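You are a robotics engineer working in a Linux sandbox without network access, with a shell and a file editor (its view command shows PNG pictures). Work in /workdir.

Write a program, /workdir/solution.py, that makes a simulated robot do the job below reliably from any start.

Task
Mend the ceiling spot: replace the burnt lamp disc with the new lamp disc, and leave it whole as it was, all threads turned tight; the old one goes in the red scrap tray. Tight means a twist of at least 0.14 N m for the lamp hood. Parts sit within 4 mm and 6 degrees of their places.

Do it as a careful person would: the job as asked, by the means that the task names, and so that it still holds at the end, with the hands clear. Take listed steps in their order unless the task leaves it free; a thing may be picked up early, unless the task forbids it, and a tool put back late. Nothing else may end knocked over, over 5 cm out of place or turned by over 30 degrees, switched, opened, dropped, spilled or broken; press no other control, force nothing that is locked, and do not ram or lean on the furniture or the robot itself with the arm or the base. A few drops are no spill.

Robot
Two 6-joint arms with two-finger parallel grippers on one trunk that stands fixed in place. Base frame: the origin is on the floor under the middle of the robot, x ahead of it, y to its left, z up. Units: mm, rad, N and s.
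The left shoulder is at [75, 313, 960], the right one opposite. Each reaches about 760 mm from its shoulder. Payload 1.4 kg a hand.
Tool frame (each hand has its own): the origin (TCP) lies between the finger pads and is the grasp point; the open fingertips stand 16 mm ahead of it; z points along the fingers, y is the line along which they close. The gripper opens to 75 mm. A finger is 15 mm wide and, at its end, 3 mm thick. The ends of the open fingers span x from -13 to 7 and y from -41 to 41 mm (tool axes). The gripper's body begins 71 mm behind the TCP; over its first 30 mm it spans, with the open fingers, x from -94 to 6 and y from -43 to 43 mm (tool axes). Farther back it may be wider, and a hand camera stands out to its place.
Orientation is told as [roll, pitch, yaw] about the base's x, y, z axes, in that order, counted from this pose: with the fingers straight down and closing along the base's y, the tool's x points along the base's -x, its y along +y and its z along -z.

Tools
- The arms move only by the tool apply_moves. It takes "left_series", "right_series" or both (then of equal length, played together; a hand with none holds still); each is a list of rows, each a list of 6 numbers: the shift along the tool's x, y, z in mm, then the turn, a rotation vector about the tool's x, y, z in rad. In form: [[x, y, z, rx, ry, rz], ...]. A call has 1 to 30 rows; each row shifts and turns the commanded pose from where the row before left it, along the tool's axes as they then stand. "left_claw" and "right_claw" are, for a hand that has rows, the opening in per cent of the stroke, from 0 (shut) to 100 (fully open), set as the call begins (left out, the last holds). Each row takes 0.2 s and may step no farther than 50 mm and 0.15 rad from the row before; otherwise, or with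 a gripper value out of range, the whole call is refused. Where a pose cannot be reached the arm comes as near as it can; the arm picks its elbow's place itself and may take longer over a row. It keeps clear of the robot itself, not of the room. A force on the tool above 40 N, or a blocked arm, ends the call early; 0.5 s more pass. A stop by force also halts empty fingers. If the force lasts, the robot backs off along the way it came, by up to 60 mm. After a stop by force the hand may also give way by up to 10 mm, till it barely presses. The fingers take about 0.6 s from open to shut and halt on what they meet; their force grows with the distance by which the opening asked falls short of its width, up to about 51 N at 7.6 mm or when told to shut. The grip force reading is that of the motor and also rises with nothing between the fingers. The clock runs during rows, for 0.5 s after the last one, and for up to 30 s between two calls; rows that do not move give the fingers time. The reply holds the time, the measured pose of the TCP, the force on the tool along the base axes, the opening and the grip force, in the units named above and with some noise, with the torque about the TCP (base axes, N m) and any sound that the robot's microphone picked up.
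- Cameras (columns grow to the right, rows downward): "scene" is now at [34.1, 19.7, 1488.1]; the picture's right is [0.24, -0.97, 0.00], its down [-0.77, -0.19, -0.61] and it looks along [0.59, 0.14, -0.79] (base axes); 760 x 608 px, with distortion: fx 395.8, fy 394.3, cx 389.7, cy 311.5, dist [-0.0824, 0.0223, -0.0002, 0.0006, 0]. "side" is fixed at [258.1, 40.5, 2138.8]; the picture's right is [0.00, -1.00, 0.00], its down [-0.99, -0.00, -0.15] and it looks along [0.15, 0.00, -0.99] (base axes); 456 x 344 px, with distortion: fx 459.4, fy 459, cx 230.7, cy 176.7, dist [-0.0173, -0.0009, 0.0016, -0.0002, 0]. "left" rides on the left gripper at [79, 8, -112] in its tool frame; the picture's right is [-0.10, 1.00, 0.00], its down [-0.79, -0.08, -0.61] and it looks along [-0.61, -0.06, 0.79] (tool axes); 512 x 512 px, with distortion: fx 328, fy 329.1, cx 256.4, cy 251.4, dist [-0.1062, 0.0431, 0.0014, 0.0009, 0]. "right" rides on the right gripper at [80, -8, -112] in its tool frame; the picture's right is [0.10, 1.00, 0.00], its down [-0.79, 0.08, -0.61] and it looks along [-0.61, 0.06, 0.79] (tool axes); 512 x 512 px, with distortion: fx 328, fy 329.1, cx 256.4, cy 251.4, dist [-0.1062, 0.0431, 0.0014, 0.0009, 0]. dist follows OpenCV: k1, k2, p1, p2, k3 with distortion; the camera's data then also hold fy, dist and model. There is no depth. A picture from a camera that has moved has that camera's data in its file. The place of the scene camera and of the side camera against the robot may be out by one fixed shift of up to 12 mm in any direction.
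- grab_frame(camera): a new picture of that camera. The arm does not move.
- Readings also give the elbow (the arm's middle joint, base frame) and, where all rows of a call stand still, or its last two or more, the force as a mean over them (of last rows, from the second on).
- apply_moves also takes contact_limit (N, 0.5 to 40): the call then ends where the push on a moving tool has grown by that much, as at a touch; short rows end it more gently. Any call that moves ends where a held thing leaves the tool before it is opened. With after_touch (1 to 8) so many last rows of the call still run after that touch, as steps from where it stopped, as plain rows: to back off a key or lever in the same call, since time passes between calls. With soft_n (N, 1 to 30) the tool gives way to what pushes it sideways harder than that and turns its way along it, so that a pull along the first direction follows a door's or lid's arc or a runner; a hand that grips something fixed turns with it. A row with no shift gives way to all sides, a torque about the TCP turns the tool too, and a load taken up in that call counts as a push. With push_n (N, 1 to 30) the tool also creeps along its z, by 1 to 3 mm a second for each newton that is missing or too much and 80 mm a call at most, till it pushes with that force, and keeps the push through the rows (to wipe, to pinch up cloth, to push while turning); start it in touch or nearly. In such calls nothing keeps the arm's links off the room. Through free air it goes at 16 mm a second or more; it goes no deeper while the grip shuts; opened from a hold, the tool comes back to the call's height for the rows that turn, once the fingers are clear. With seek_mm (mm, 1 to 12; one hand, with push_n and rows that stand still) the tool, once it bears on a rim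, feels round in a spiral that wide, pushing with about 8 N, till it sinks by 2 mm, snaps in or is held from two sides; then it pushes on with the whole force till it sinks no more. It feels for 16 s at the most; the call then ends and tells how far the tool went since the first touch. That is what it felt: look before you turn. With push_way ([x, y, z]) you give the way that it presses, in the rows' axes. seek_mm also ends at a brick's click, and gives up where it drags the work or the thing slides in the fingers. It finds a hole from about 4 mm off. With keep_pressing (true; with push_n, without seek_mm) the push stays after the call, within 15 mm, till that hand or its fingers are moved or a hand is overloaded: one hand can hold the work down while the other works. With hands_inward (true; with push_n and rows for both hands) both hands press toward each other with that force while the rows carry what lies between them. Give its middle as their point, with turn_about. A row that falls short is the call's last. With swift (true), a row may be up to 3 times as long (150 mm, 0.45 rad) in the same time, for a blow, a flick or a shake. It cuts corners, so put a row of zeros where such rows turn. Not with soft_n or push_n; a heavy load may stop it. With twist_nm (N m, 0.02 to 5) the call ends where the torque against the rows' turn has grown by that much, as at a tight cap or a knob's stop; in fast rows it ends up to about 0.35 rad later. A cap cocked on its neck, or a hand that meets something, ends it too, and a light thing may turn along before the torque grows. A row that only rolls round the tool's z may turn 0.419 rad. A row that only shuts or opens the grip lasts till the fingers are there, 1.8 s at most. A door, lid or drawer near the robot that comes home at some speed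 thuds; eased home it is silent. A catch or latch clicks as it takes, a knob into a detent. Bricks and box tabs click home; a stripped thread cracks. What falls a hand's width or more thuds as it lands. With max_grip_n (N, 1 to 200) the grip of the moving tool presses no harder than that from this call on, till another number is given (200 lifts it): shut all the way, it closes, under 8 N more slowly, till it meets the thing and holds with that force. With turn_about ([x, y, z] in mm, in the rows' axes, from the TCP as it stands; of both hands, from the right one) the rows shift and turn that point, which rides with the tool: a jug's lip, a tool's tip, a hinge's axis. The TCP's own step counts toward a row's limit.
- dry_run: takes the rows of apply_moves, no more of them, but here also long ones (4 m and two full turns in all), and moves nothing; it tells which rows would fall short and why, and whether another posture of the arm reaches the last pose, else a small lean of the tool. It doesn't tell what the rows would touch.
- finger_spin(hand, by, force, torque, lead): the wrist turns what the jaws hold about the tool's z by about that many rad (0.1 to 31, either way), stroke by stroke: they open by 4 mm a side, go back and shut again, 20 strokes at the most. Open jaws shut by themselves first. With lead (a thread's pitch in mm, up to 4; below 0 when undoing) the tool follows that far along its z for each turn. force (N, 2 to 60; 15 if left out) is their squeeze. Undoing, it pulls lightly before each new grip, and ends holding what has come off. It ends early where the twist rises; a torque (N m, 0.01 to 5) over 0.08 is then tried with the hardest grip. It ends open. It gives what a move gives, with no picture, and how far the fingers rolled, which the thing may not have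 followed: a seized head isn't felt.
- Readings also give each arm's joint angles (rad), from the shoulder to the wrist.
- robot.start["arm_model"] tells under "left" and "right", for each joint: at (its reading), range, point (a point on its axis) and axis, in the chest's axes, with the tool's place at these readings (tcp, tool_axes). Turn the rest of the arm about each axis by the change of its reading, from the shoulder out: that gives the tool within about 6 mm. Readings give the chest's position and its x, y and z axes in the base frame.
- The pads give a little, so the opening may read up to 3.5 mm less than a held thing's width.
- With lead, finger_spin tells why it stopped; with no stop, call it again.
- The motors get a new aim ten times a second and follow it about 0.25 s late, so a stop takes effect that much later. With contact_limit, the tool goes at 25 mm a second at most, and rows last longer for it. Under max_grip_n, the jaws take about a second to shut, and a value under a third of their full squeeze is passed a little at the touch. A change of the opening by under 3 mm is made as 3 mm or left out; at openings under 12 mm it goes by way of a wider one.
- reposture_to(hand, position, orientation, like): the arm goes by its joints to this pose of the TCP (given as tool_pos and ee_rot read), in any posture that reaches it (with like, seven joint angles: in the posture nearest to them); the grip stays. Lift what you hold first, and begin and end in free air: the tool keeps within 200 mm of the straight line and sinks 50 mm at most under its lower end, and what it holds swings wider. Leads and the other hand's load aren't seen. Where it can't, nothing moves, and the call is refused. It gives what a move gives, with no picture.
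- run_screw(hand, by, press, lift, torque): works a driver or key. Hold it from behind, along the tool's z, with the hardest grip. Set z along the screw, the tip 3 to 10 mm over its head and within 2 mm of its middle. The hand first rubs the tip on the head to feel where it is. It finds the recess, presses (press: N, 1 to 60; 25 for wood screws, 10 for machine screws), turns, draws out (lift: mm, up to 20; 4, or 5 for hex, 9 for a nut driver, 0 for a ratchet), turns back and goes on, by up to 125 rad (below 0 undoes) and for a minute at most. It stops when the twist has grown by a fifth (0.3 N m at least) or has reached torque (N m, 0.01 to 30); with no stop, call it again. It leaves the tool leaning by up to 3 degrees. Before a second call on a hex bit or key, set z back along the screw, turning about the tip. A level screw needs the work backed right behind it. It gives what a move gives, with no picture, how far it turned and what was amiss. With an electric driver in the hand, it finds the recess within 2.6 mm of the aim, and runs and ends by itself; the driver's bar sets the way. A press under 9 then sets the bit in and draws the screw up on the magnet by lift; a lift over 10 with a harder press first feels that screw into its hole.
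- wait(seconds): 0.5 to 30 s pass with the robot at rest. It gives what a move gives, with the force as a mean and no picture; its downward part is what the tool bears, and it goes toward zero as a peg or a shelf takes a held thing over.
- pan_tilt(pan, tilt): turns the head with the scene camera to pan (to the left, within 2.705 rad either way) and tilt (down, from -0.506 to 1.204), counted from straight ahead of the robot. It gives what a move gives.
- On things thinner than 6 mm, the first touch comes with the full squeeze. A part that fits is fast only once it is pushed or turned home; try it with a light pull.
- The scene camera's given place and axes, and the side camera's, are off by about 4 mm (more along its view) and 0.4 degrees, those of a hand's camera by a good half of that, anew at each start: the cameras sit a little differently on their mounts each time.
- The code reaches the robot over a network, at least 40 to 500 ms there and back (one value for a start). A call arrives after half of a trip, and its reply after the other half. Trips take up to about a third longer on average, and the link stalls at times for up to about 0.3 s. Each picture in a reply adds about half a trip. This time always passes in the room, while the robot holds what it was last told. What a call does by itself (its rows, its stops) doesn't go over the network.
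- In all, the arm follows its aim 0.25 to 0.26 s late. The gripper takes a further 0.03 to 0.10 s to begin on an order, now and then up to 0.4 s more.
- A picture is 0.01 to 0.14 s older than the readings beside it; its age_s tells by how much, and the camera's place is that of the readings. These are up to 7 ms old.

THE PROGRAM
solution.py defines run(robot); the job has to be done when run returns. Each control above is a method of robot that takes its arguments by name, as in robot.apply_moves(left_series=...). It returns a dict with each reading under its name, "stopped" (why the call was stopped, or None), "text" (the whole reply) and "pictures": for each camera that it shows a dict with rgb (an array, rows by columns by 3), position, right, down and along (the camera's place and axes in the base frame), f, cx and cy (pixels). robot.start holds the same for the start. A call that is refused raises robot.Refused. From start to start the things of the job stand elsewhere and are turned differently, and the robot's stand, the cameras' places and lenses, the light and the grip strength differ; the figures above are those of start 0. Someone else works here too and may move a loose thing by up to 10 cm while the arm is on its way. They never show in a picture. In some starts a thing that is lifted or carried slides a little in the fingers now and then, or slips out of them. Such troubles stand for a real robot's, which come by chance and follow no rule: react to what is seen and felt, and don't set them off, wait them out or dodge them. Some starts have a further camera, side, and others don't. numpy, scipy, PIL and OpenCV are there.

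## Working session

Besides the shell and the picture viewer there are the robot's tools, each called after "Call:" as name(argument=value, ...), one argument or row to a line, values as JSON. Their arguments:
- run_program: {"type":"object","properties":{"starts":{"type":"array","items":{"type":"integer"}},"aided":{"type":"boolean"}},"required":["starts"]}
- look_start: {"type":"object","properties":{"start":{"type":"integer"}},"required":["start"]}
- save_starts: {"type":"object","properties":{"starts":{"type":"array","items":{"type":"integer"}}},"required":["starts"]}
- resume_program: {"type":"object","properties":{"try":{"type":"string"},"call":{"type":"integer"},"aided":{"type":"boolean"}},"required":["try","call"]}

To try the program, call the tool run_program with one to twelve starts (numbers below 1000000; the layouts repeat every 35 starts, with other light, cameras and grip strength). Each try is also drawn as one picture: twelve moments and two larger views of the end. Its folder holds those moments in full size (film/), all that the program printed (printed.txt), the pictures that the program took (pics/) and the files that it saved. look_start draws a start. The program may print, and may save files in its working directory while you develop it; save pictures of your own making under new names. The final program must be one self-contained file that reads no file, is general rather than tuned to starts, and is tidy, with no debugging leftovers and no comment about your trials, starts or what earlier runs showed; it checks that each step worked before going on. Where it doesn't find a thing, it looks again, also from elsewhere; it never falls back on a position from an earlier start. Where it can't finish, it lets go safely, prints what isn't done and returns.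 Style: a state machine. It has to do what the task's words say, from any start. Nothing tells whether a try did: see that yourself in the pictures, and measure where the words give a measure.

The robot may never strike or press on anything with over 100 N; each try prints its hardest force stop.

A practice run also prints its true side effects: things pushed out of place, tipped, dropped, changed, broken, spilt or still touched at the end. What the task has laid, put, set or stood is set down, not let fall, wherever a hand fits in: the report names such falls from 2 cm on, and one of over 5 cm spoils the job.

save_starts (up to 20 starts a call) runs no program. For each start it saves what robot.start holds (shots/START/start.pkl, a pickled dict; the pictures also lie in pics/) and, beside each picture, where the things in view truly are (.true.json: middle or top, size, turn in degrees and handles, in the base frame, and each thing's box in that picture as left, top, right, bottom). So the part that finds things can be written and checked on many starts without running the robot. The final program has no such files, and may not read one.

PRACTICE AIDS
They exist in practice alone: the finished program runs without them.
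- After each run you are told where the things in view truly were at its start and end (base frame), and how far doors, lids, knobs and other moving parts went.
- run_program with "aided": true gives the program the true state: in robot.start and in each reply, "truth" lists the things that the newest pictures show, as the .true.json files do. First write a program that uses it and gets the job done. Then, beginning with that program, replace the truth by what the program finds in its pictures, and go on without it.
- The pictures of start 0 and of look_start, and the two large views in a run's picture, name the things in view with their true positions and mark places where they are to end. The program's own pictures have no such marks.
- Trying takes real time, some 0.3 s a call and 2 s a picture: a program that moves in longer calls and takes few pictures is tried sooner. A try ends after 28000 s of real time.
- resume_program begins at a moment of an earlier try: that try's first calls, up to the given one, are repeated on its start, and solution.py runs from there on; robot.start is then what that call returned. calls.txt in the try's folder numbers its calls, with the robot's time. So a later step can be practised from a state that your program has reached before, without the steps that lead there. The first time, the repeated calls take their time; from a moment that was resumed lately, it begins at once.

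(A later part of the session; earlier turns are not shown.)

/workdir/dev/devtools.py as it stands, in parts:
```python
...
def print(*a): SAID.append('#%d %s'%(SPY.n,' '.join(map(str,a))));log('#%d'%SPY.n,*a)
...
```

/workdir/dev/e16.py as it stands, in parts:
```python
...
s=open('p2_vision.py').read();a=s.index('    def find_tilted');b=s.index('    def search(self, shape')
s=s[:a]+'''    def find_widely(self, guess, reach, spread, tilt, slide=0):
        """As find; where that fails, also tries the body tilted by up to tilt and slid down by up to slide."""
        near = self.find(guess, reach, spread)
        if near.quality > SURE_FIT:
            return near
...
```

```bash
cd /workdir/dev; cat p2b_hand.py p3_arm.py; cat devtools.py; cat lg.sh rs.sh off.sh; cat vt.py
```

```text
class Blocks:
    """Convex solids, given by their faces in a frame, that hide things from a camera."""

    def __init__(self, solids, p=np.zeros(3), R=np.eye(3)):
        self.solids, self.p, self.R = solids, p, R

    def hides(self, points, eye, grow=0.0):
        X, d = (points - self.p) @ self.R, (eye - points) @ self.R
        hidden = np.zeros(len(X), bool)
        for faces in self.solids:
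            rate = d @ faces[:, :3].T
            t = (grow - faces[:, 3] - X @ faces[:, :3].T) / np.where(np.abs(rate) < 1e-9, 1e-9, rate)
            hidden |= np.where(rate < 0, t, 0).max(1).clip(0) < np.where(rate < 0, 1, t).min(1).clip(max=1)
        return hidden


# ---------------------------------------------------------------- the robot's own shape

OPEN = 75.0
PARK_YAW = {"left": 0.45, "right": 0.0}
PARKED_HAND = Shape(solids=[(80, 15, 100), (115, 100, 340)])
CAMERA = np.array([79.0, 0.0, -112.0])
PLATE_CORNER = np.array([164.0, 432.0, 850.0])
PLATE = Blocks([ConvexHull(list(itertools.product(*zip((-200, -432, 846), PLATE_CORNER)))).equations])
PALM = ConvexHull(list(itertools.product((-94, 11), (-70, 70), (-60, -101)))).equations
FINGER = ConvexHull([[7, 0, 16], [7, 3, 16], [-9, 0, 15], [-9, 3, 15], [4, 10, -8], [10, 23, -51],
                     [8, 0, -71], [8, 27, -71], [-76, 0, -71], [-76, 27, -71]]).equations


def hand_blocks(p, R, gap):
    finger = FINGER - np.outer(FINGER[:, 1], [0, 0, 0, gap / 2])
    return Blocks([finger, finger * [1, -1, 1, 1], PALM], p, R)


def plate_in(view):
    """The robot's plate, shifted to where its front edge shows against the table, or None."""
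    points = grid(PLATE_CORNER * [1, 0, 1] + view.eye * EY, 30, 200, 1)
    seen = view.shows(points)
    wood = (view.is_wood(points) & seen).sum(1) / np.maximum(seen.sum(1), 1)
    step = (wood[3:] - wood[:-3]) * (seen[:-3].sum(1) > 15) * (wood[:-3] < 0.15)
    return Blocks(PLATE.solids, (points[step.argmax() + 1, 0] - PLATE_CORNER) * EX) if step.max() > 0.65 else None


def hand_balls(gap):
    """Balls (x, y, z, radius; tool frame) that cover the fingers, palm, camera and wrist."""
    half = [[-1, gap / 2 + 1, 9, 7], [-8, gap / 2 + 3, -14, 11], [-6, gap / 2 + 9, -42, 15],
            [-42, gap / 2 + 9, -52, 15], [-10, 50, -85, 20], [-75, 50, -85, 22]]
    middle = [[*CAMERA, 21], [40, 0, -125, 20], [-44, 0, -120, 45], [-44, 0, -166, 42]]
    return np.vstack([half, np.array(half) * [1, -1, 1, 1], middle])


def pad_tip(lean):
    """The lowest part of the finger pads, in the tool's frame."""
    return np.array([np.interp(lean, (-0.6, 0, 0.6), (-6, -1, 4)), 0, 15.5])


def grip_pose(point, yaw, lean):
    R = attitude(yaw, lean)
    return point - R @ pad_tip(lean), R


# ---------------------------------------------------------------- arm control

DEAD_BAND = np.array([5.0, 22.0, 14.0, 14.0, 11.0, 11.0]) / 1000
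DRIFT = np.r_[[0.06] * 3, [0.00025] * 3, 0.005 * DEAD_BAND]
LEAST_STEP = np.array([1.0, 1.0, 1.0, 2.0, 2.0, 4.0]) / 1000
PLAY = np.array([3.2, 1.8, 0.7, 0.7, 2.0, 1.7]) / 1000
STIFFNESS = np.array([80.0, 80.0, 80.0, 10.0, 10.0, 10.0]) * 1000
OUT_OF_REACH = "out of reach"


class Trouble(Exception):
    """A step did not work out; the state machine decides what comes next."""


def eased(poses):
    """The poses after the first, with the last step split so that the arm slows down before it stops."""
    (p, R), (end_p, end_R) = poses[-2:]
    turn = rotvec(end_R @ R.T)
    shares = (0.55, 0.85) if np.linalg.norm(end_p - p) > 6 or np.linalg.norm(turn) > 0.03 else ()
    return poses[1:-1] + [(p + k * (end_p - p), rot(k * turn) @ R) for k in shares] + poses[-1:]


class Calibration:
    """Estimates what lies between the motors' readings and the true hand and camera.

    State: joint offsets, joint flex under the hand's weight, the camera's shift and turn on
    its mount, and the foot of the upright thing that serves as the target.
    """

    def __init__(self, side, foot=np.zeros(3), across=0.0, height=0.0):
        self.side, self.sightings, self.agreeing = side, [], 0
        self.x = self.first_guess = np.r_[np.zeros(9), 0.008, 0.005, np.zeros(7), foot]
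        self.sigma = np.r_[[0.012] * 3, [0.045] * 3, 0, 0.001, 0.002, 0.008, 0.008, 0,
                           [2.0] * 3, [0.003] * 3, across, across, height]

    def weight_torque(self, q):
        points, axes, R = chain(self.side, q)
        return (np.cross(points[5] + 50 * R[:, 2] - points[:-1], -0.012 * UP) * axes).sum(1)

    def joint_error(self, q):
        return self.x[:6] + self.x[6:12] * self.weight_torque(q)

    def sensitivity(self, q, eye, point):
        """How a thing that the camera sees at point shifts and turns with the state."""
        points, axes, R = chain(self.side, q)
        joints = np.vstack([np.cross(axes, point - points[:-1]).T, axes.T])
        mount = np.block([[R, np.cross(R.T, point - eye).T], [np.zeros((3, 3)), R]])
        return np.hstack([joints, joints * self.weight_torque(q), mount, -np.eye(6, 3)])

    def observe(self, q, eye, body, shift):
        """Adds a sighting, and filters them all anew, the best fits first, without those that disagree."""
        H = self.sensitivity(q, eye - shift, body.foot - shift)[:5]
        miss = np.r_[self.x[18:] + shift - body.foot, turn_onto(body.axis, UP)[:2]]
        noise = body.cov[:5, :5] + np.diag(np.square([0.5, 0.5, 0.5, 0.0015, 0.0015]))
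        self.sightings.append((body.quality, H, miss + H @ self.x, noise))
        self.x, P, self.agreeing = self.first_guess, np.diag(self.sigma**2), 0
        for _, H, measured, noise in sorted(self.sightings, key=lambda sighting: -sighting[0]):
            residual, S = measured - H @ self.x, H @ P @ H.T + noise
            if residual @ np.linalg.solve(S, residual) < 40:
                gain = np.linalg.solve(S, H @ P).T
                self.x, P, self.agreeing = self.x + gain @ residual, P - gain @ S @ gain.T, self.agreeing + 1


class Hold:
    """A part in the fingers: where it was taken, and its foot and axis in the tool's frame."""

    def __init__(self, part, body, p, R):
        self.part, self.origin = part, body.foot
        self.settle(body, p, R)

    def settle(self, body, p, R):
        self.foot, self.axis = R.T @ (body.foot - p), R.T @ body.axis

    def body(self, p, R):
        return Body(self.part.shape, p + R @ self.foot, R @ self.axis)

    def lean(self):
        return float(np.arctan2(-self.axis[0], -self.axis[2]))

    def balls(self):
        across = Body(self.part.shape, self.foot, self.axis).axes()[:2] * (self.part.width / 2 - 6)
        rims = [self.foot + h * self.axis + heading(a)[:2] @ across
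                for a in np.arange(6) * np.pi / 3 for h in (6 - self.part.slide, self.part.height - 6)]
        return np.c_[rims, np.full(len(rims), 7.0)]


class Arm:
    """One arm, driven joint by joint so that friction and play can be allowed for.

    Poses given to it and taken from it are true ones, by its calibration.
    mishaps: poses where a step went wrong.
    """

    def __init__(self, robot, side):
        self.robot, self.side = robot, side
        self.cal, self.calibrated, self.hold, self.wood = Calibration(side), False, None, None
        self.band, self.shift, self.mishaps, self.plate = DEAD_BAND.copy(), np.zeros(3), [], PLATE
        self.way, self.slack, self.load, self.trim = np.zeros((4, 6))
        self.doubt = np.diag(np.r_[[1.5] * 3, [0.004] * 3, 0.25 * DEAD_BAND] ** 2)
        self.read(robot.start)
        self.aim = self.motors.copy()

    def read(self, reply):
        roll, pitch, yaw = reply[self.side + "_ee_rot"]
        self.read_R = rot(UP * yaw) @ rot(EY * pitch) @ rot(EX * roll) @ DOWN
        self.read_p = np.array(reply[self.side + "_tool_pos"], float)
        self.motors = inverse(self.side, self.read_p, self.read_R)
        self.gap = reply[self.side + "_finger_gap"]
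        self.force = np.array(reply.get(self.side + "_mean force", reply[self.side + "_ft_force"]))
        self.torque = np.array(reply[self.side + "_ft_torque"])

    def joints(self):
        return self.motors + self.slack + self.cal.joint_error(self.motors)

    def pose(self):
        p, R = forward(self.side, self.joints())
        return p + self.shift, R

    def margin(self, p, R):
        """How far (rad) a pose stays inside the joints' usable range."""
        q = inverse(self.side, p - self.shift, R)
        return float(min((q - JOINT_LOW).min(), (JOINT_HIGH - q).min()))

    def stretch(self, p, R):
        """How far (rad) the elbow is straighter than is good for small moves."""
        return max(0.0, 1.25 - inverse(self.side, p - self.shift, R)[2])

    def dislike(self, p, R):
        return sum(np.exp(-(np.linalg.norm(p - at) / 70) ** 2 - np.sum(rotvec(R @ turned.T) ** 2) / 0.25**2)
                   for at, turned in self.mishaps)

    def hidden_share(self, p, R, points):
        """How much of some points the robot's plate may hide from the hand's camera."""
        return self.plate.hides(points, p + R @ CAMERA, 9.0).mean()

    def clearance(self, balls, p, R):
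        """The least distance of balls in the tool's frame from the robot's plate and shoulders."""
        X = p + balls[:, :3] @ R.T - self.plate.p
        X[:, 1] = np.abs(X[:, 1])
        plate = np.linalg.norm((X - PLATE_CORNER).clip(0), axis=1) - 4
        shoulder = np.linalg.norm((X - SHOULDER["left"]).clip((-np.inf, -np.inf, 0)), axis=1) - 60
        return float((np.minimum(plate, shoulder) - balls[:, 3]).min())

    def forearm(self, p, R):
        """Balls (tool frame) round the wrist and forearm for a pose."""
        elbow, wrist = chain(self.side, inverse(self.side, p - self.shift, R))[0][2:4] + self.shift
        return np.c_[(np.linspace(wrist, elbow + 40 * UP, 4)[:3] - p) @ R, np.full(3, 45.0)]

    def bearing(self, point):
        d = point - SHOULDER[self.side]
        return float(np.arctan2(d[1], d[0]))

    def rest(self, out):
        """A point this far from the shoulder in the direction in which the arm is parked."""
        return SHOULDER[self.side] + out * heading(PARK_YAW[self.side])

    def place(self, point):
        p, R = self.pose()
        return p + R @ point

    def local(self, point):
        p, R = self.pose()
        return R.T @ (point - p)

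    def held(self):
        return self.hold.body(*self.pose())

    def bringing(self, foot, R):
        """The pose, turned about as R, that brings the held part to foot, as upright as the arm's reach allows."""
        tilt = turn_onto(R @ self.hold.axis, UP)
        poses = [(foot - turned @ self.hold.foot, turned) for turned in (rot(k * tilt) @ R for k in (1, 0.7, 0.4, 0))]
        return next((pose for pose in poses if self.margin(*pose) > -0.03), poses[0])

    def balls(self):
        """Balls round the hand and its load; wider ones while it is not known where the hand truly is."""
        hand = hand_balls(self.gap) + [0, 0, 0, 0 if self.cal.agreeing > 2 else 14]
        return np.vstack([hand] + ([self.hold.balls()] if self.hold else []))

    def look(self):
        view = View(self.robot.grab_frame(camera=self.side)["pictures"][self.side])
        p, R = self.pose()
        view.eye = p + R @ (self.read_R.T @ (view.eye - self.read_p) + self.cal.x[12:15])
        view.axes = view.axes @ (R @ rot(self.cal.x[15:18]) @ self.read_R.T).T
        view.blockers, view.wood, view.deepest_shade = [hand_blocks(p, R, self.gap)], self.wood, -2.2
        self.plate = self.calibrated and plate_in(view) or self.plate
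        view.blockers.append(self.plate)
        return view

    def send(self, aims, **options):
        """Plays joint aims as rows. Gives the reason if the robot did not carry them out."""
        rows, (p, R) = [], forward(self.side, self.aim)
        for start, end in zip([self.aim] + aims, aims):
            goal_p, goal_R = forward(self.side, end)
            n = int(max(np.linalg.norm(goal_p - p) / 46, np.linalg.norm(rotvec(R.T @ goal_R)) / 0.14)) + 1
            for k in range(1, n + 1):
                next_p, next_R = forward(self.side, start + (end - start) * k / n)
                rows.append(np.r_[R.T @ (next_p - p), rotvec(R.T @ next_R)].tolist())
                p, R = next_p, next_R
        self.aim = aims[-1]
        for part in np.array_split(rows, -(-len(rows) // 30)):
            reply = self.robot.apply_moves(**{self.side + "_series": part.tolist()}, **options)
            self.read(reply)
            if reply["stopped"] or OUT_OF_REACH in reply["text"]:
                self.aim, self.way, self.load = self.motors.copy(), np.zeros(6), np.zeros(6)
                self.doubt += np.diag(100 * DRIFT**2)
                return reply["stopped"] or OUT_OF_REACH
        return None

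    def follow(self, poses, press=0.0, touching=False, lean_on=np.zeros(6)):
        """Leads the hand through poses; each joint is aimed ahead by its friction and play.

        press: a downward force (N). lean_on: a further force and torque (N, N mm).
        """
        before, lag = self.motors, self.aim - self.motors - self.load
        motors, slack, way, run, aims = before, self.slack, self.way, np.zeros(6), []
        wrench = lean_on + np.eye(6)[2] * ((self.hold.part.weight if self.hold else 0) - press)
        for p, R in poses:
            q = inverse(self.side, p - self.shift, R)
            if (q < JOINT_LOW - 0.09).any() or (q > JOINT_HIGH + 0.06).any():
                raise Trouble("a pose is out of the %s arm's reach" % self.side)
            step = q - self.cal.joint_error(q) - motors - slack
            moving = np.abs(step) > LEAST_STEP
            run = np.where(moving & (np.sign(step) != way), 0, run) + moving * np.abs(step)
            way = np.where(moving, np.sign(step), way)
            motors = np.where(moving, motors + slack + step + PLAY * way, motors)
            slack = np.where(moving, -PLAY * way, slack)
            self.trim = np.where(way == self.way, self.trim, 0)
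            lag = np.where(moving, way * self.band + self.trim, lag)
            load = wrench @ jacobian(self.side, q) / STIFFNESS
            aims.append(motors + lag + load)
        self.way, self.load = way, load
        stopped = self.send(aims + aims[-1:])
        self.slack = np.where(run > 0.02, slack, np.clip(self.slack + before - self.motors, -PLAY, PLAY))
        if stopped == OUT_OF_REACH:
            self.mishaps += 2 * [self.pose(), poses[-1]]
            passed = np.abs(np.array(aims) - self.motors).max(1).argmin()
            self.send(aims[:passed][::-1] + [before] * 2)
        if stopped:
            raise Trouble("the %s arm was stopped: %s" % (self.side, stopped))
        self.doubt += np.diag(DRIFT**2 * (1 + 2 * press + 20 * min(np.abs(self.motors - before).max(), 1.0)))
        if not press and not touching:
            self.learn_friction(run > 0.5 * self.band + 0.002, aims[-1] - aims[max(-len(aims), -2)])

    def learn_friction(self, ran, speed):
        """Kalman step, by the joints that ran, for where the commanded pose truly lies and how far they trail it."""
        to_joints = np.linalg.inv(jacobian(self.side, self.motors))
        scatter = 1.5**2 * to_joints[:, :3] @ to_joints[:, :3].T + np.diag((0.35 * DEAD_BAND) ** 2 + (0.1 * speed) ** 2)
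        H = np.c_[to_joints, np.diag(self.way)][ran]
        gain = self.doubt @ H.T @ np.linalg.inv(H @ self.doubt @ H.T + scatter[np.ix_(ran, ran)])
        change = gain @ self.excess_lag()[ran]
        self.aim = self.aim - to_joints @ change[:6]
        self.band = np.clip(self.band + change[6:], 0.4 * DEAD_BAND, 2 * DEAD_BAND)
        self.doubt = self.doubt - gain @ H @ self.doubt
        self.trim = self.trim + 0.45 * ran * (self.excess_lag() - self.trim)

    def excess_lag(self):
        return self.aim - self.motors - self.load - self.way * self.band

    def route(self, waypoints, step, turn):
        poses, (p, R) = [], self.pose()
        for goal_p, goal_R in waypoints:
            w = rotvec(goal_R @ R.T)
            n = int(max(np.linalg.norm(goal_p - p) / step, np.linalg.norm(w) / turn)) + 1
            poses += [(p + (goal_p - p) * k / n, rot(w * k / n) @ R) for k in range(1, n + 1)]
            p, R = goal_p, goal_R
        return poses

    def move(self, *waypoints, step=28.0, turn=0.1, touching=False):
        self.follow(eased([self.pose()] + self.route(waypoints, step, turn)), touching=touching)

    def rise(self, height, step=12.0):
        p, R = self.pose()
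        self.move((p + height * UP, R), step=step)

    def glide(self, point, goal, touching=False, upright=False):
        """Lowers a point of the tool's frame to a goal, sideways first. The hand turns with the arm's swing,
        so that the joints which would only make tiny steps stay still; upright also rights what it holds."""
        p, R = self.pose()
        now = p + R @ point
        tilt = turn_onto(R @ self.hold.axis, UP) if upright else np.zeros(3)
        righted = rot(0.7 * tilt) @ R
        if 0.014 < np.linalg.norm(tilt) < 0.12 and self.margin(goal - righted @ point, righted) > -0.03:
            R = righted
        R = rot(UP * (self.bearing(goal) - self.bearing(now))) @ R
        early = at_height(goal, now[2] + (goal[2] - now[2]) * 0.4)
        step = max(3.0, (now[2] - goal[2]) / 4)
        self.follow(self.route([(early - R @ point, R), (goal - R @ point, R)], step, 0.1), touching=touching)

    def claw(self, opening):
        before = self.motors
        stopped = self.send([self.aim], **{self.side + "_claw": min(100.0, 100 * opening / OPEN)})
        self.slack = np.clip(self.slack + before - self.motors, -PLAY, PLAY)
        if stopped:
            raise Trouble("the %s arm was stopped: %s" % (self.side, stopped))




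# ======== development only
import pickle,time,sys,traceback
np.set_printoptions(precision=2,suppress=True,linewidth=190)
import types
_print=print;_log=open('log.txt','w')
def log(*a): _print(*a,file=_log,flush=True)
SAID=[]
def print(*a): SAID.append('#%d %s'%(SPY.n,' '.join(map(str,a))));log('#%d'%SPY.n,*a)
class Spy:
    def __init__(s,robot):
        s._r=robot;s.start=robot.start;s.Refused=robot.Refused;s.truth=robot.start.get('truth');s.n=0;s.last=robot.start;s.pics=0;s.seen={}
    def __getattr__(s,name):
        def f(**kw):
            r=getattr(s._r,name)(**kw);s.n+=1;s.pics+=name=='grab_frame'
            if 'truth' in r:
                s.truth=r['truth']
                if name=='grab_frame':s.tell()
            if 'clock' in r:s.last=r
            extra=[l for l in r['text'].split('\n') if not l.startswith(('left_','right_','chest','head','clock','left joints','right joints','taken'))]
            if extra:log('  !',s.n,name,extra)
            if any('leant' in l or 'force' in l for l in extra):SAID.append('#%d %s'%(s.n,extra))
            return r
        return f
    def tell(s):
        out=[]
        for t in s.truth or []:
            if any(w in t['name'] for w in('lamp','reflector','lens','louvre','tray')):
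                v=np.array(t.get('centre',t.get('top'))+[t['yaw'],t.get('tilt',0)]);n=t['name'].replace('spot lamp ','').replace('lamp ','')
                if n not in s.seen or np.abs(v-s.seen[n]).max()>0:out.append('%s %d %d %d y%d t%d'%(n,*v))
                s.seen[n]=v
        if out:log('    T',s.n,' | '.join(out))
def brief(x):
    if isinstance(x,Seating):return 'e%.0f rise %.1f %s %s'%(x.evidence,x.rise,x.good,brief(x.body))
    if isinstance(x,Body):return 'B%s ax%s q%.2f e%.0f'%(x.foot.round(1),(x.axis[:2]*100).round(1),x.quality,x.evidence)
    if isinstance(x,Part):return '+'.join(p.name[:5] for p in x.pieces)
    if isinstance(x,Arm):return x.side
    if isinstance(x,Site):return '%s%s'%(x.kind,x.foot.round())
    if isinstance(x,(float,np.floating)):return '%.2f'%x
    if isinstance(x,(tuple,list)) and len(x)>10:return '..'
    if isinstance(x,(tuple,list)):return '('+' '.join(brief(y) for y in x)+')'
    if isinstance(x,np.ndarray):return str(x) if x.ndim==1 else ''
    if isinstance(x,(View,Shape)) or callable(x):return ''
    return str(x)
def trace(cls,name,args=True,after=None,indent='  '):
    f=getattr(cls,name)
    def g(self,*a,**k):
        try:r=f(self,*a,**k)
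        except Trouble as e:
            log(indent+name,SPY.n,'TROUBLE',e);raise
        log(indent+name,SPY.n,brief(a) if args else '','->',brief(r),after(self,*a) if after else '');return r
    g.__name__=name;setattr(cls,name,g)
def state(name):
    f=getattr(Job,name)
    def g(self):
        log('==',name,SPY.n,'t=%.0f'%SPY.last['clock'])
        if name!='survey' and name!='decide':
            rb=self.robot;self.robot=None
            for a in self.arms:a.robot=None
            pl=self.planner;ov=self.overview;self.planner=self.overview=None
            try:pickle.dump(self,open('job%d.pkl'%SPY.n,'wb'))
            except Exception as e:log('no pickle',e)
            self.robot=rb;self.planner=pl;self.overview=ov
            for a in self.arms:a.robot=rb
        return f(self)
    g.__name__=name;setattr(Job,name,g)
_look=Arm.look
def look(self):
    v=_look(self);b=v.blockers[0];v.name='v%03d'%SPY.n
    pickle.dump(dict(jpg=cv2.imencode('.png',v.rgb)[1],position=v.eye,right=v.axes[0],down=v.axes[1],along=v.axes[2],f=v.focal[0],fy=v.focal[1],cx=v.centre[0],cy=v.centre[1],dist=v.dist,hand=(b.p,b.R,self.gap),truth=SPY.truth),open(v.name+'.pkl','wb'));return v
Arm.look=look
SENDS=[];_send=Arm.send
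def send(self,aims,**k):
    a0,m0=self.aim.copy(),self.motors.copy();r=_send(self,aims,**k)
    SENDS.append(dict(n=SPY.n,side=self.side,a0=a0,m0=m0,aims=np.array(aims),m1=self.motors.copy(),load=self.load.copy(),band=self.band.copy(),way=self.way.copy(),stop=r,by=[sys._getframe(i).f_code.co_name for i in (1,2,3,4)],F=self.force,T=self.torque));return r
Arm.send=send
_find=View.find
def find(self,guess,reach,spread):
    b=_find(self,guess,reach,spread)
    if sys._getframe(1).f_code.co_name not in('search','<listcomp>','<genexpr>'):log('      find',SPY.n,sys._getframe(1+(sys._getframe(1).f_code.co_name=='find_widely')).f_code.co_name,'r%d'%reach,brief(b),'d',(b.foot-guess.foot).round(1))
    return b
View.find=find
for n in 'survey inspect stand_up search learn_arm unscrew take_off scrap put_on tighten put_aside finish recover give_up'.split():state(n)
trace(View,'search',indent='      ');trace(Planner,'carry');trace(Planner,'righting');trace(View,'edginess',args=False);trace(Room,'small_things');trace(Planner,'sweep')
trace(Job,'calibrate',after=lambda s,a,*_:'%s %s %s band %s'%((a.cal.x[:12]*1000).round(),a.cal.x[12:15],a.cal.x[18:],(a.band*1000).round()))
trace(Job,'measure');trace(Job,'place_part',indent='    ');trace(Tray,'holds_disc',args=False);trace(Job,'slip_on',after=lambda s,a,*_:'foot %s F%s'%(a.held().foot-s.spot.foot,a.force))
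trace(Job,'turn_hood',args=False,after=lambda s,w,y,p,*_:'yaw %.2f by %.2f press %.0f F%s T%s turns %.2f'%(facing(w.arm.pose()[1]),y,p,w.arm.force,w.arm.torque[:2],s.thread/2/np.pi))
trace(Job,'see_hold',args=False,indent='    ',after=lambda s,a:'%s %s gap %.1f'%(a.hold.foot,a.hold.axis*100,a.gap))
def gl(a,pt,g,*_):
    m=a.place(pt)-g;b=a.bearing(g);return '%s z%.1f miss r%.1f t%.1f z%.1f'%(sys._getframe(2).f_code.co_name,g[2]-740,m@heading(b),m@heading(b+np.pi/2),m[2])
trace(Arm,'glide',args=False,indent='    ',after=gl)
trace(Arm,'claw',indent='    ',after=lambda a,o:'gap %.1f'%a.gap)
trace(Tray,'__init__',args=False,indent='      tray',after=lambda t,*a:'%s yaw %.0f'%(brief(t.body),np.degrees(t.yaw)))
_run=run
MOST_TROUBLES=8
def run(robot):
    global SPY
    _m=types.ModuleType(__name__);_m.__dict__.update(globals());sys.modules[__name__]=_m
    SPY=Spy(robot);t=time.process_time()
    try:_run(SPY)
    except Exception:print(traceback.format_exc())
    print('end clock %.0f pics %d cpu %.0f'%(SPY.last['clock'],SPY.pics,time.process_time()-t))
    pickle.dump(SENDS,open('sends.pkl','wb'))
    S=[l.replace('Trouble in ','').replace('reflector with lens with louvre','pile') for l in SAID if 'left the tool' not in l or not globals().get('DROPS')]
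    for l in S if len(S)<9 else S[:5]+['... %d more'%(len(S)-8)]+S[-3:]:_print(l[-700:] if 'Traceback' in l else l[:110])
#!/bin/bash
# lg.sh run from to [exclude-regex]
python3 - "$@" <<'PY'
import sys,re
run,a,b=sys.argv[1],int(sys.argv[2]),int(sys.argv[3]);ex=sys.argv[4] if len(sys.argv)>4 else 'find_things|find_spot|tray__|claw'
n=0
for l in open('/workdir/runs/%s/log.txt'%run):
    m=re.match(r'\s*(?:==)?\s*[#!]?\s*[A-Za-z_]*\s*(\d+)',l)
    if m:n=int(m.group(1))
    if a<=n<=b and not re.search(ex,l):
        l=re.sub(r'\s+',' ',l.strip()).replace('-> None ','').replace('[ ','[').replace(' ]',']').replace('reflector with lens and louvre','optics');print(l[:170])
PY
#!/bin/bash
# rs.sh RUN N [extra]
cd /workdir/dev; ./build.sh "x_resume.py $3"; echo "RESUME='/workdir/runs/$1/job$2.pkl';MOST_TROUBLES=${MT:-6}" >> ../solution.py
#!/bin/bash
cd /workdir/dev; cat p1_geom.py p2_vision.py p2b_hand.py p2c_parts.py p3_arm.py p4_room.py p5_plan.py p6_job.py vt.py $1 > /tmp/off_$$.py; shift; python3 /tmp/off_$$.py "$@"; rm /tmp/off_$$.py
# offline vision tools (exec after the parts)
import pickle,glob,sys
sys.modules["<run_path>"]=sys.modules["__main__"]
np.set_printoptions(precision=2,suppress=True,linewidth=170)
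def loadv(fn):
    d=pickle.load(open(fn,'rb'))
    if 'jpg' in d:d['rgb']=cv2.imdecode(d['jpg'],1)
    v=View(d);v.truth=d.get('truth')
    if d.get('hand') is not None:v.blockers.append(hand_blocks(*d['hand']))
    v.name=fn.split('/')[-1];return v
def draw(v,bodies,zoom=3,size=None,gamma=.6,flip=True,text='',out=520):
    P=np.vstack([v.outline(b)[1] for b in bodies]);c=(P.min(0)+P.max(0))/2
    size=size or int(max(np.ptp(P,axis=0).max()*1.25,60));zoom=out/size
    M=np.array([[zoom,0,out/2-zoom*c[0]],[0,zoom,out/2-zoom*c[1]]])
    im=(255*(v.rgb/255.)**gamma).astype('uint8')[...,::-1]
    im=cv2.warpAffine(np.ascontiguousarray(im),M,(out,out),flags=cv2.INTER_CUBIC)
    for b,col in zip(bodies,[(0,255,0),(255,0,255),(0,200,255),(255,200,0)]*5):
        for p in v.outline(b)[1]:
            q=M@np.r_[p,1];cv2.circle(im,(int(q[0]*16),int(q[1]*16)),20,col,-1,cv2.LINE_AA,4)
    if flip:im=np.ascontiguousarray(im[::-1,::-1])
    cv2.putText(im,getattr(v,'name','')+' '+' '.join('%.2f'%b.quality for b in bodies)+' '+text,(4,16),0,.5,(0,255,255),1);return im
def sheet(ims,cols,fn):
    ims=ims+[ims[0]*0]*(-len(ims)%cols)
    cv2.imwrite(fn,np.vstack([np.hstack(ims[i:i+cols]) for i in range(0,len(ims),cols)]))
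def geo(items,shape,fixed=(),W=1.5,spread=(5,5,.03),rounds=4):
    """items: [view, body]; adjusts radius and height of the rims, radius of the walls"""
    for _ in range(rounds):
        nr=len(shape.rims);n=2*nr+len(shape.walls);A=np.eye(n)/1.0**2;B=np.zeros(n);cnt=np.zeros(n);good=np.zeros(n)
        for it in items:
            v,b=it[:2];pr=it[2] if len(it)>2 else b;b=v.refine(Body(shape,b.foot,b.axis),pr,spread,(2,1.5,1.5));it[1]=b
            P,px,N,C,K=v.outline(b);s=v.sees(px);P,px,N,C,K=P[s],px[s],N[s],C[s],K[s].astype(int)
            way,w,g=v.offsets(P,px,N,C,W);w0=w*(abs(way)<.9);w=w/(1+(way/.7)**2)**2
            X=P-b.foot;radial=unit(X-np.outer(X@b.axis,b.axis));G=np.zeros((len(P),n));i=np.arange(len(P));r=K<nr
            G[i[r],2*K[r]]=(g*radial).sum(1)[r];G[i[r],2*K[r]+1]=(g@b.axis)[r];G[i[~r],K[~r]+nr]=(g*radial).sum(1)[~r]
            col=np.where(r,2*K,K+nr);np.add.at(cnt,col,1);np.add.at(good,col,w0)
            J=np.c_[g,np.cross(X,g)];tie=np.diag(np.array(spread,float)[[0,0,1,2,2,2]]**-2)
            I=np.linalg.inv(J.T@(J*w[:,None])+tie);GW=G.T*w;GJ=GW@J
            A+=GW@G-GJ@I@GJ.T;B+=GW@way-GJ@I@(J.T@(w*way))
        for f in fixed:A[f,f]+=1e6
        d=np.linalg.solve(A,B)
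        shape=Shape([(round(r+d[2*k],2),round(h+d[2*k+1],2),c,s) for k,(r,h,c,s) in enumerate(shape.rims)],[(round(r+d[2*nr+k],2),a,b) for k,(r,a,b) in enumerate(shape.walls)],shape.solids)
    for k,r in enumerate(shape.rims):print('  rim',[float(x) for x in r[:2]],r[2:],'n',cnt[2*k],'good %.2f'%(good[2*k]/max(cnt[2*k],1)))
    for k,r in enumerate(shape.walls):print('  wall',[float(x) for x in r],'n',cnt[2*nr+k],'good %.2f'%(good[2*nr+k]/max(cnt[2*nr+k],1)))
    return shape
def scatter(x,y,c=None,xl=None,yl=None,size=(560,170),xt=(),yt=(),title=''):
    im=np.full((size[1],size[0],3),255,np.uint8);xl=xl or (min(x),max(x));yl=yl or (min(y),max(y))
    X=lambda v:int((v-xl[0])/(xl[1]-xl[0])*(size[0]-40)+30);Y=lambda v:int(size[1]-14-(v-yl[0])/(yl[1]-yl[0])*(size[1]-20))
    for v,l in xt:cv2.line(im,(X(v),0),(X(v),size[1]),(215,215,215));cv2.putText(im,str(l),(X(v)-8,size[1]-2),0,.35,(0,0,0))
    for v in yt:cv2.line(im,(0,Y(v)),(size[0],Y(v)),(215,215,215));cv2.putText(im,str(v),(0,Y(v)),0,.35,(0,0,0))
    for k,(a,b) in enumerate(zip(x,y)):
        col=(0,0,0) if c is None else tuple(int(v) for v in cv2.applyColorMap(np.uint8([[255*min(1,c[k])]]),cv2.COLORMAP_JET)[0,0])
        cv2.circle(im,(X(a),Y(b)),2,col,-1)
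    cv2.putText(im,title,(40,12),0,.45,(0,0,0));return im
```

```bash
cd /workdir/dev; for s in 84 86 87 88 90; do echo "=== $s"; grep -E "DROP|Trouble|place_part.*hood|T [0-9]+ .*hood" ../runs/043_start$s/log.txt | sed -E 's/ +/ /g' | awk '/DROP/{d=1} d' | cut -c1-170 | head -14; done
```

```text
=== 84
#98 DROP hood in set_down foot [437. 221. 194.] from [454. 217. 788.]
#100 Trouble in take_off: the left arm was stopped: the held thing left the tool
 T 105 base 437 218 769 y-48 t0 | reflector 438 219 816 y-47 t0 | frosted lens 439 219 830 y-50 t0 | louvre 439 218 841 y-50 t0 | hood 410 702 768 y-93 t90 | burnt disc 4
 place_part 105 (hood B[943.7 197.3 743. ] ax[0. 0.] q0.54 e10) -> None 
 place_part 110 (hood B[948.8 197.9 743.7] ax[0. 0.] q0.49 e6) -> None 
 place_part 130 (hood B[944.9 196.5 743.2] ax[0. 0.] q0.53 e10) -> None 
 place_part 152 (hood B[948.6 197.8 743.5] ax[0. 0.] q0.46 e4) -> None 
 place_part 180 (hood B[624.7 294.8 743. ] ax[ 0. -0.] q0.45 e4) -> None 
#190 DROP refle+lens+louvr in mount foot [491. 96. 121.] from [487. 98. 744.]
#192 Trouble in put_on: the left arm was stopped: the held thing left the tool
 place_part 197 (hood B[625.1 294.7 742.8] ax[ 0. -0.] q0.48 e6) -> None 
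 place_part 202 (hood B[465. 89. 742.8] ax[-0. -0.] q0.48 e6) -> None 
#224 Trouble in search: the hood is not where it was
 place_part 230 (hood B[624. 293.8 742.9] ax[ 0. -0.] q0.46 e4) -> None 
=== 86
#217 DROP hood in mount foot [321. 228. 103.] from [312. 230. 743.]
#219 Trouble in put_on: the left arm was stopped: the held thing left the tool
 T 224 hood 367 219 769 y77 t90
 place_part 224 (hood B[572.4 309.6 743.7] ax[0. 0.] q0.57 e12) -> None 
 place_part 229 (hood B[881.5 141.4 743.6] ax[-0. 0.] q0.50 e7) -> None 
#229 Trouble in put_on: no arm can carry the hood
 place_part 231 (hood B[880.9 141.9 743.6] ax[-0. -0.] q0.53 e9) -> None 
#231 Trouble in put_on: no arm can carry the hood
 place_part 233 (hood B[880.7 141.9 743.6] ax[ 0. -0.] q0.51 e8) -> None 
#233 Trouble in put_on: no arm can carry the hood
 place_part 235 (hood B[880.4 142. 743.6] ax[ 0. -0.] q0.51 e8) -> None 
#235 Trouble in put_on: no arm can carry the hood
 place_part 237 (hood B[880.2 141.9 743.6] ax[ 0. -0.] q0.54 e10) -> None 
#237 Trouble in put_on: no arm can carry the hood
=== 87
#98 DROP hood in set_down foot [515. 200. 190.] from [515. 105. 790.]
#100 Trouble in take_off: the left arm was stopped: the held thing left the tool
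 T 105 reflector 504 102 816 y-99 t0 | hood 443 227 769 y62 t90 | burnt disc 504 102 801 y-99 t0
 place_part 105 (hood B[605.5 517. 745.2] ax[0. 0.] q0.55 e11) -> None 
 place_part 110 (hood B[606.5 517.9 745.1] ax[0. 0.] q0.56 e12) -> None 
 place_part 138 (hood B[606.2 519. 744.9] ax[-0. 0.] q0.56 e12) -> None 
#162 DROP burnt in lay_in_tray foot [517. 108. 101.] from [515. 106. 797.]
#164 Trouble in take_off: the right arm was stopped: the held thing left the tool
 place_part 170 (hood B[606.6 519.3 744.9] ax[-0. -0.] q0.52 e9) -> None 
 place_part 175 (hood B[606.5 519.1 744.8] ax[-0. -0.] q0.54 e10) -> None 
 place_part 197 (hood B[607. 519.1 744.9] ax[-0. 0.] q0.55 e11) -> None 
 place_part 229 (hood B[606.7 518.9 744.8] ax[-0. -0.] q0.55 e11) -> None 
 place_part 258 (hood B[606.8 519.1 744.8] ax[-0. 0.] q0.53 e9) -> None 
#260 Trouble in put_on: the hood is not where it was
=== 88
#118 DROP refle+lens+louvr in set_down foot [503. 63. 135.] from [559. 156. 806.]
#120 Trouble in take_off: the left arm was stopped: the held thing left the tool
 place_part 125 (hood B[432.2 193.7 741.9] ax[-0. 0.] q0.93 e40) -> None 
 place_part 130 (hood B[431.7 193.6 741.9] ax[-0. -0.] q0.93 e40) -> None 
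 place_part 155 (hood B[431.4 193.1 741.9] ax[-0. 0.] q0.93 e40) -> None 
 place_part 183 (hood B[431.8 193.4 742. ] ax[-0. 0.] q0.93 e40) -> None 
 place_part 210 (hood B[431.2 193.6 741.9] ax[-0. 0.] q0.92 e39) -> None 
 place_part 212 (hood B[433.4 194. 742.1] ax[ 0.2 -0.2] q0.76 e97) -> None 
 place_part 214 (hood B[433. 193.6 742. ] ax[ 0.2 -0.1] q0.77 e123) -> None 
 place_part 216 (hood B[433.1 193.4 741.6] ax[ 0.1 -0.1] q0.76 e125) -> None 
 T 218 hood 420 194 777 y-27 t0
 place_part 218 (hood B[433.2 194. 741.6] ax[ 0.2 -0. ] q0.71 e91) -> None 
#220 DROP hood in mount foot [425. 197. 103.] from [433. 194. 742.]
#222 Trouble in put_on: the left arm was stopped: the held thing left the tool
=== 90
#98 DROP hood in set_down foot [459. 98. 192.] from [487. 83. 790.]
#100 Trouble in take_off: the left arm was stopped: the held thing left the tool
 T 105 reflector 486 79 816 y-74 t0 | frosted lens 487 78 830 y-74 t0 | louvre 487 78 841 y-70 t0 | hood 407 209 769 y167 t90 | burnt disc 486 79 801 y-73 t0
 place_part 105 (hood B[725.7 297.8 745.4] ax[0. 0.] q0.54 e10) -> None 
 place_part 114 (hood B[729.1 293.1 745.8] ax[0. 0.] q0.49 e7) -> None 
 place_part 143 (hood B[726.5 296.7 745.4] ax[0. 0.] q0.55 e11) -> None 
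 place_part 164 (hood B[635.7 349.8 744.5] ax[0. 0.] q0.48 e6) -> None 
 place_part 190 (hood B[636.5 349.8 744.4] ax[0. 0.] q0.46 e4) -> None 
 place_part 217 (hood B[637.1 350.7 744.5] ax[0. 0.] q0.47 e5) -> None 
 place_part 219 (hood B[744.3 445.6 747.2] ax[-0.2 0.2] q0.56 e30) -> None 
#219 Trouble in put_on: the hood is not where it was
 place_part 225 (hood B[726.6 296.8 745.4] ax[0. 0.] q0.56 e12) -> None 
 place_part 230 (hood B[726.6 297.5 745.4] ax[0. 0.] q0.54 e10) -> None 
#230 Trouble in put_on: no arm can carry the hood
```

```bash
cd /workdir/dev; cat t46.py; echo ----; cat t49.py; ls ../runs/043_start86/pics | grep scene | tr '\n' ' '; ls ../runs/043_start86/*.pkl | grep job | xargs -n1 basename | tr '\n' ' '; ls ../runs | tail -30 | tr '\n' ' '; df -h /workdir | tail -1
```

```text
import json,warnings,time;warnings.simplefilter('ignore')
def loadp(fn):
    d=json.load(open(fn.replace('.png','.json')));d['rgb']=cv2.imread(fn)[...,::-1].copy();return View(d)
j=pickle.load(open('/workdir/runs/040_start46/job165.pkl','rb'))
v=loadp('../runs/040_start46/pics/197_scene.png');v.eye+=j.scene_shift;v.blockers.append(PLATE);v.wood=v.table_tint(j.spot);j.overview=v
for x,dx in ((218,0),(218,11),(209,0),(199,0),(199,-10),(229,20)):
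    j.new.body=Body(DISC,[x,199,741]);j.map_room()
    for a in j.arms:a.plate=Blocks(PLATE.solids,dx*EX)
    t=time.time()
    try:c=j.planner.carry(j.new,j.site_of(j.new),j.base_site(j.new))
    except Trouble as e:print(x,dx,e);continue
    p,R=grip_pose(j.new.body.point(3),c.yaw_from,c.lean_from)
    print(x,dx,'%.2f'%c.cost,c.arm.side,np.array(c[2:6]),c.goal.kind,c.goal.foot,'cam',p+R@CAMERA,'hid',c.arm.hidden_share(p,R,grid(j.new.body.point(18),18,18,9).reshape(-1,3)),'%.1fs'%(time.time()-t))
----
def crop(fn,pts,half=75,out=390):
    v=loadv('/workdir/runs/'+fn+'.pkl');ims=[]
    for p in pts:
        c=v.pixel(np.array(p,float));z=out/2/half;M=np.array([[z,0,out/2-z*c[0]],[0,z,out/2-z*c[1]]])
        im=(255*(v.rgb/255.)**.65).astype('uint8')[...,::-1];im=cv2.warpAffine(np.ascontiguousarray(im),M,(out,out),flags=cv2.INTER_CUBIC)[::-1,::-1].copy();cv2.putText(im,fn[-12:],(4,16),0,.5,(0,255,255),1);ims.append(im)
    return ims
ims=crop('043_start91/v132',[(371,204,753),(342,243,748),(284,240,748)],45)+crop('043_start91/v178',[(413,36,750)],150)
ims+=crop('043_start91/v143',[(371,204,753)],60)+crop('040_start46/v323',[(328,98,830)],60)+crop('040_start46/v298',[(328,98,830)],70)+crop('043_start91/v191',[(413,36,750)],150)
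sheet(ims,4,'/tmp/s.png')
000_scene.json 000_scene.png 005_scene.json 005_scene.png 032_scene.json 032_scene.png 113_scene.json 113_scene.png 135_scene.json 135_scene.png 157_scene.json 157_scene.png 183_scene.json 183_scene.png 213_scene.json 213_scene.png 241_scene.json 241_scene.png 259_scene.json 259_scene.png 264_scene.json 264_scene.png 266_scene.json 266_scene.png 268_scene.json 268_scene.png 270_scene.json 270_scene.png 272_scene.json 272_scene.png 274_scene.json 274_scene.png job108.pkl job128.pkl job152.pkl job180.pkl job207.pkl job219.pkl job221.pkl job224.pkl job229.pkl job231.pkl job233.pkl job235.pkl job237.pkl job239.pkl job25.pkl job4.pkl job88.pkl 041_start62 041_start63 041_start64 041_start65 041_start66 041_start81 042_start67 042_start68 042_start69 042_start70 042_start71 042_start72 042_start73 042_start74 042_start75 042_start76 042_start77 042_start78 043_start79 043_start80 043_start82 043_start83 043_start84 043_start85 043_start86 043_start87 043_start88 043_start89 043_start90 043_start91 /dev/vda        252G   11G   71G  13% /
```

```bash
cd /workdir/dev; for s in 84 86 87 90; do ls ../runs/043_start$s/pics | grep scene.png | tr '\n' ' '; echo; grep -n "== survey" ../runs/043_start$s/log.txt | cut -d' ' -f3 | tr '\n' ' '; echo; done; python3 - <<'E'
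import cv2,numpy as np
fs=['043_start86/pics/241','043_start87/pics/113','043_start90/pics/113','043_start84/pics/113']
import glob
ims=[]
for f in fs:
    g=sorted(glob.glob('/workdir/runs/'+f.split('/')[0]+'/pics/*_scene.png'));n=int(f[-3:])
    g=[x for x in g if int(x.split('/')[-1][:3])>=n-3][0];print(g);ims.append(cv2.imread(g))
cv2.imwrite('/tmp/s.png',np.vstack([np.hstack(ims[:2]),np.hstack(ims[2:])]))
E
```

```text
000_scene.png 005_scene.png 031_scene.png 110_scene.png 131_scene.png 137_scene.png 159_scene.png 183_scene.png 213_scene.png 231_scene.png 236_scene.png 267_scene.png 269_scene.png 271_scene.png 276_scene.png 306_scene.png 308_scene.png 313_scene.png 315_scene.png 348_scene.png 350_scene.png 355_scene.png 357_scene.png 386_scene.png 388_scene.png 390_scene.png 395_scene.png 
0 22 83 102 107 127 149 177 194 199 227 236 264 271 304 311 341 350 
000_scene.png 005_scene.png 032_scene.png 113_scene.png 135_scene.png 157_scene.png 183_scene.png 213_scene.png 241_scene.png 259_scene.png 264_scene.png 266_scene.png 268_scene.png 270_scene.png 272_scene.png 274_scene.png 
0 22 85 105 125 149 177 204 221 226 229 231 233 235 237 
000_scene.png 005_scene.png 032_scene.png 111_scene.png 132_scene.png 138_scene.png 168_scene.png 203_scene.png 208_scene.png 231_scene.png 264_scene.png 294_scene.png 302_scene.png 304_scene.png 306_scene.png 311_scene.png 313_scene.png 315_scene.png 317_scene.png 
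0 22 83 102 107 135 167 172 194 226 255 263 272 275 277 279 
000_scene.png 005_scene.png 032_scene.png 111_scene.png 132_scene.png 138_scene.png 140_scene.png 142_scene.png 164_scene.png 166_scene.png 168_scene.png 174_scene.png 197_scene.png 224_scene.png 252_scene.png 260_scene.png 265_scene.png 267_scene.png 269_scene.png 271_scene.png 273_scene.png 
0 22 83 102 107 131 140 161 187 214 222 227 230 232 234 236 
/workdir/runs/043_start86/pics/241_scene.png
/workdir/runs/043_start87/pics/111_scene.png
/workdir/runs/043_start90/pics/111_scene.png
/workdir/runs/043_start84/pics/110_scene.png
```

View /tmp/s.png

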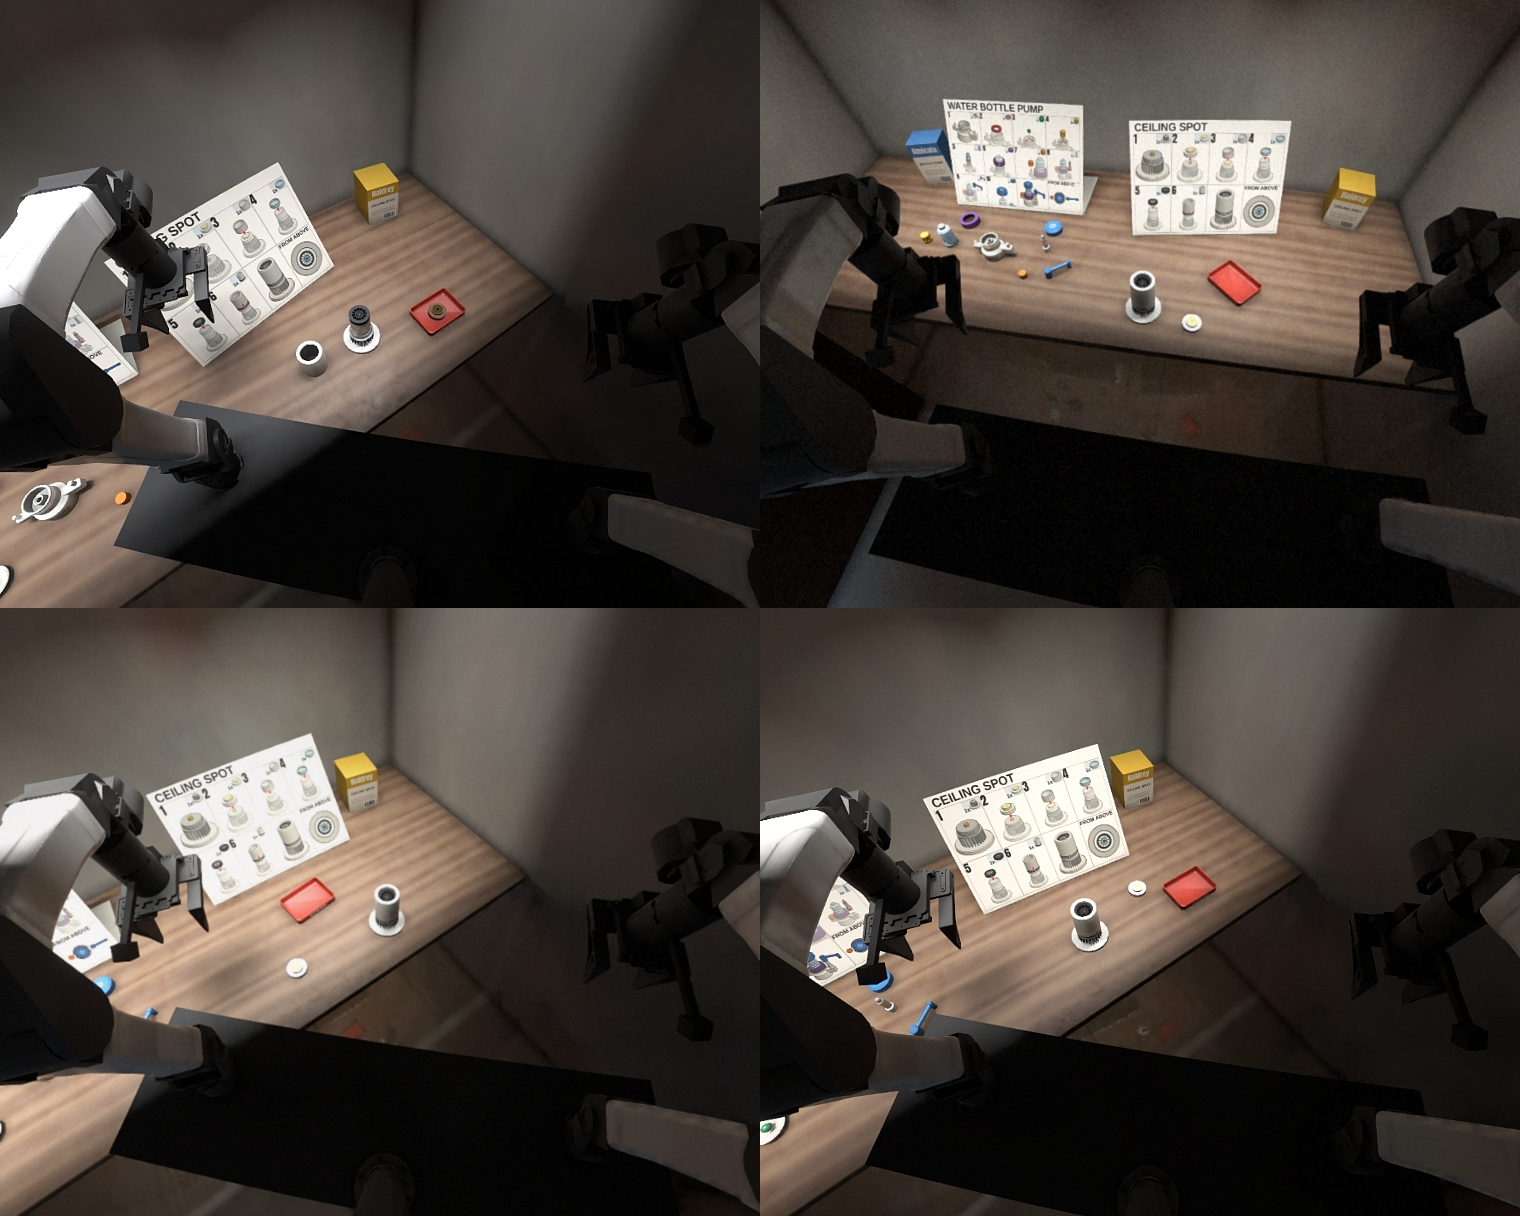

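```bash
cd /workdir/dev; python3 - <<'E'
import cv2,numpy as np
fs=['043_start86/pics/259','043_start87/pics/132','043_start90/pics/132','043_start84/pics/131']
ims=[cv2.imread('/workdir/runs/'+f+'_scene.png')[100:480,0:600] for f in fs]
cv2.imwrite('/tmp/s.png',np.vstack([np.hstack(ims[:2]),np.hstack(ims[2:])]))
E
```

```text
(no output)
```

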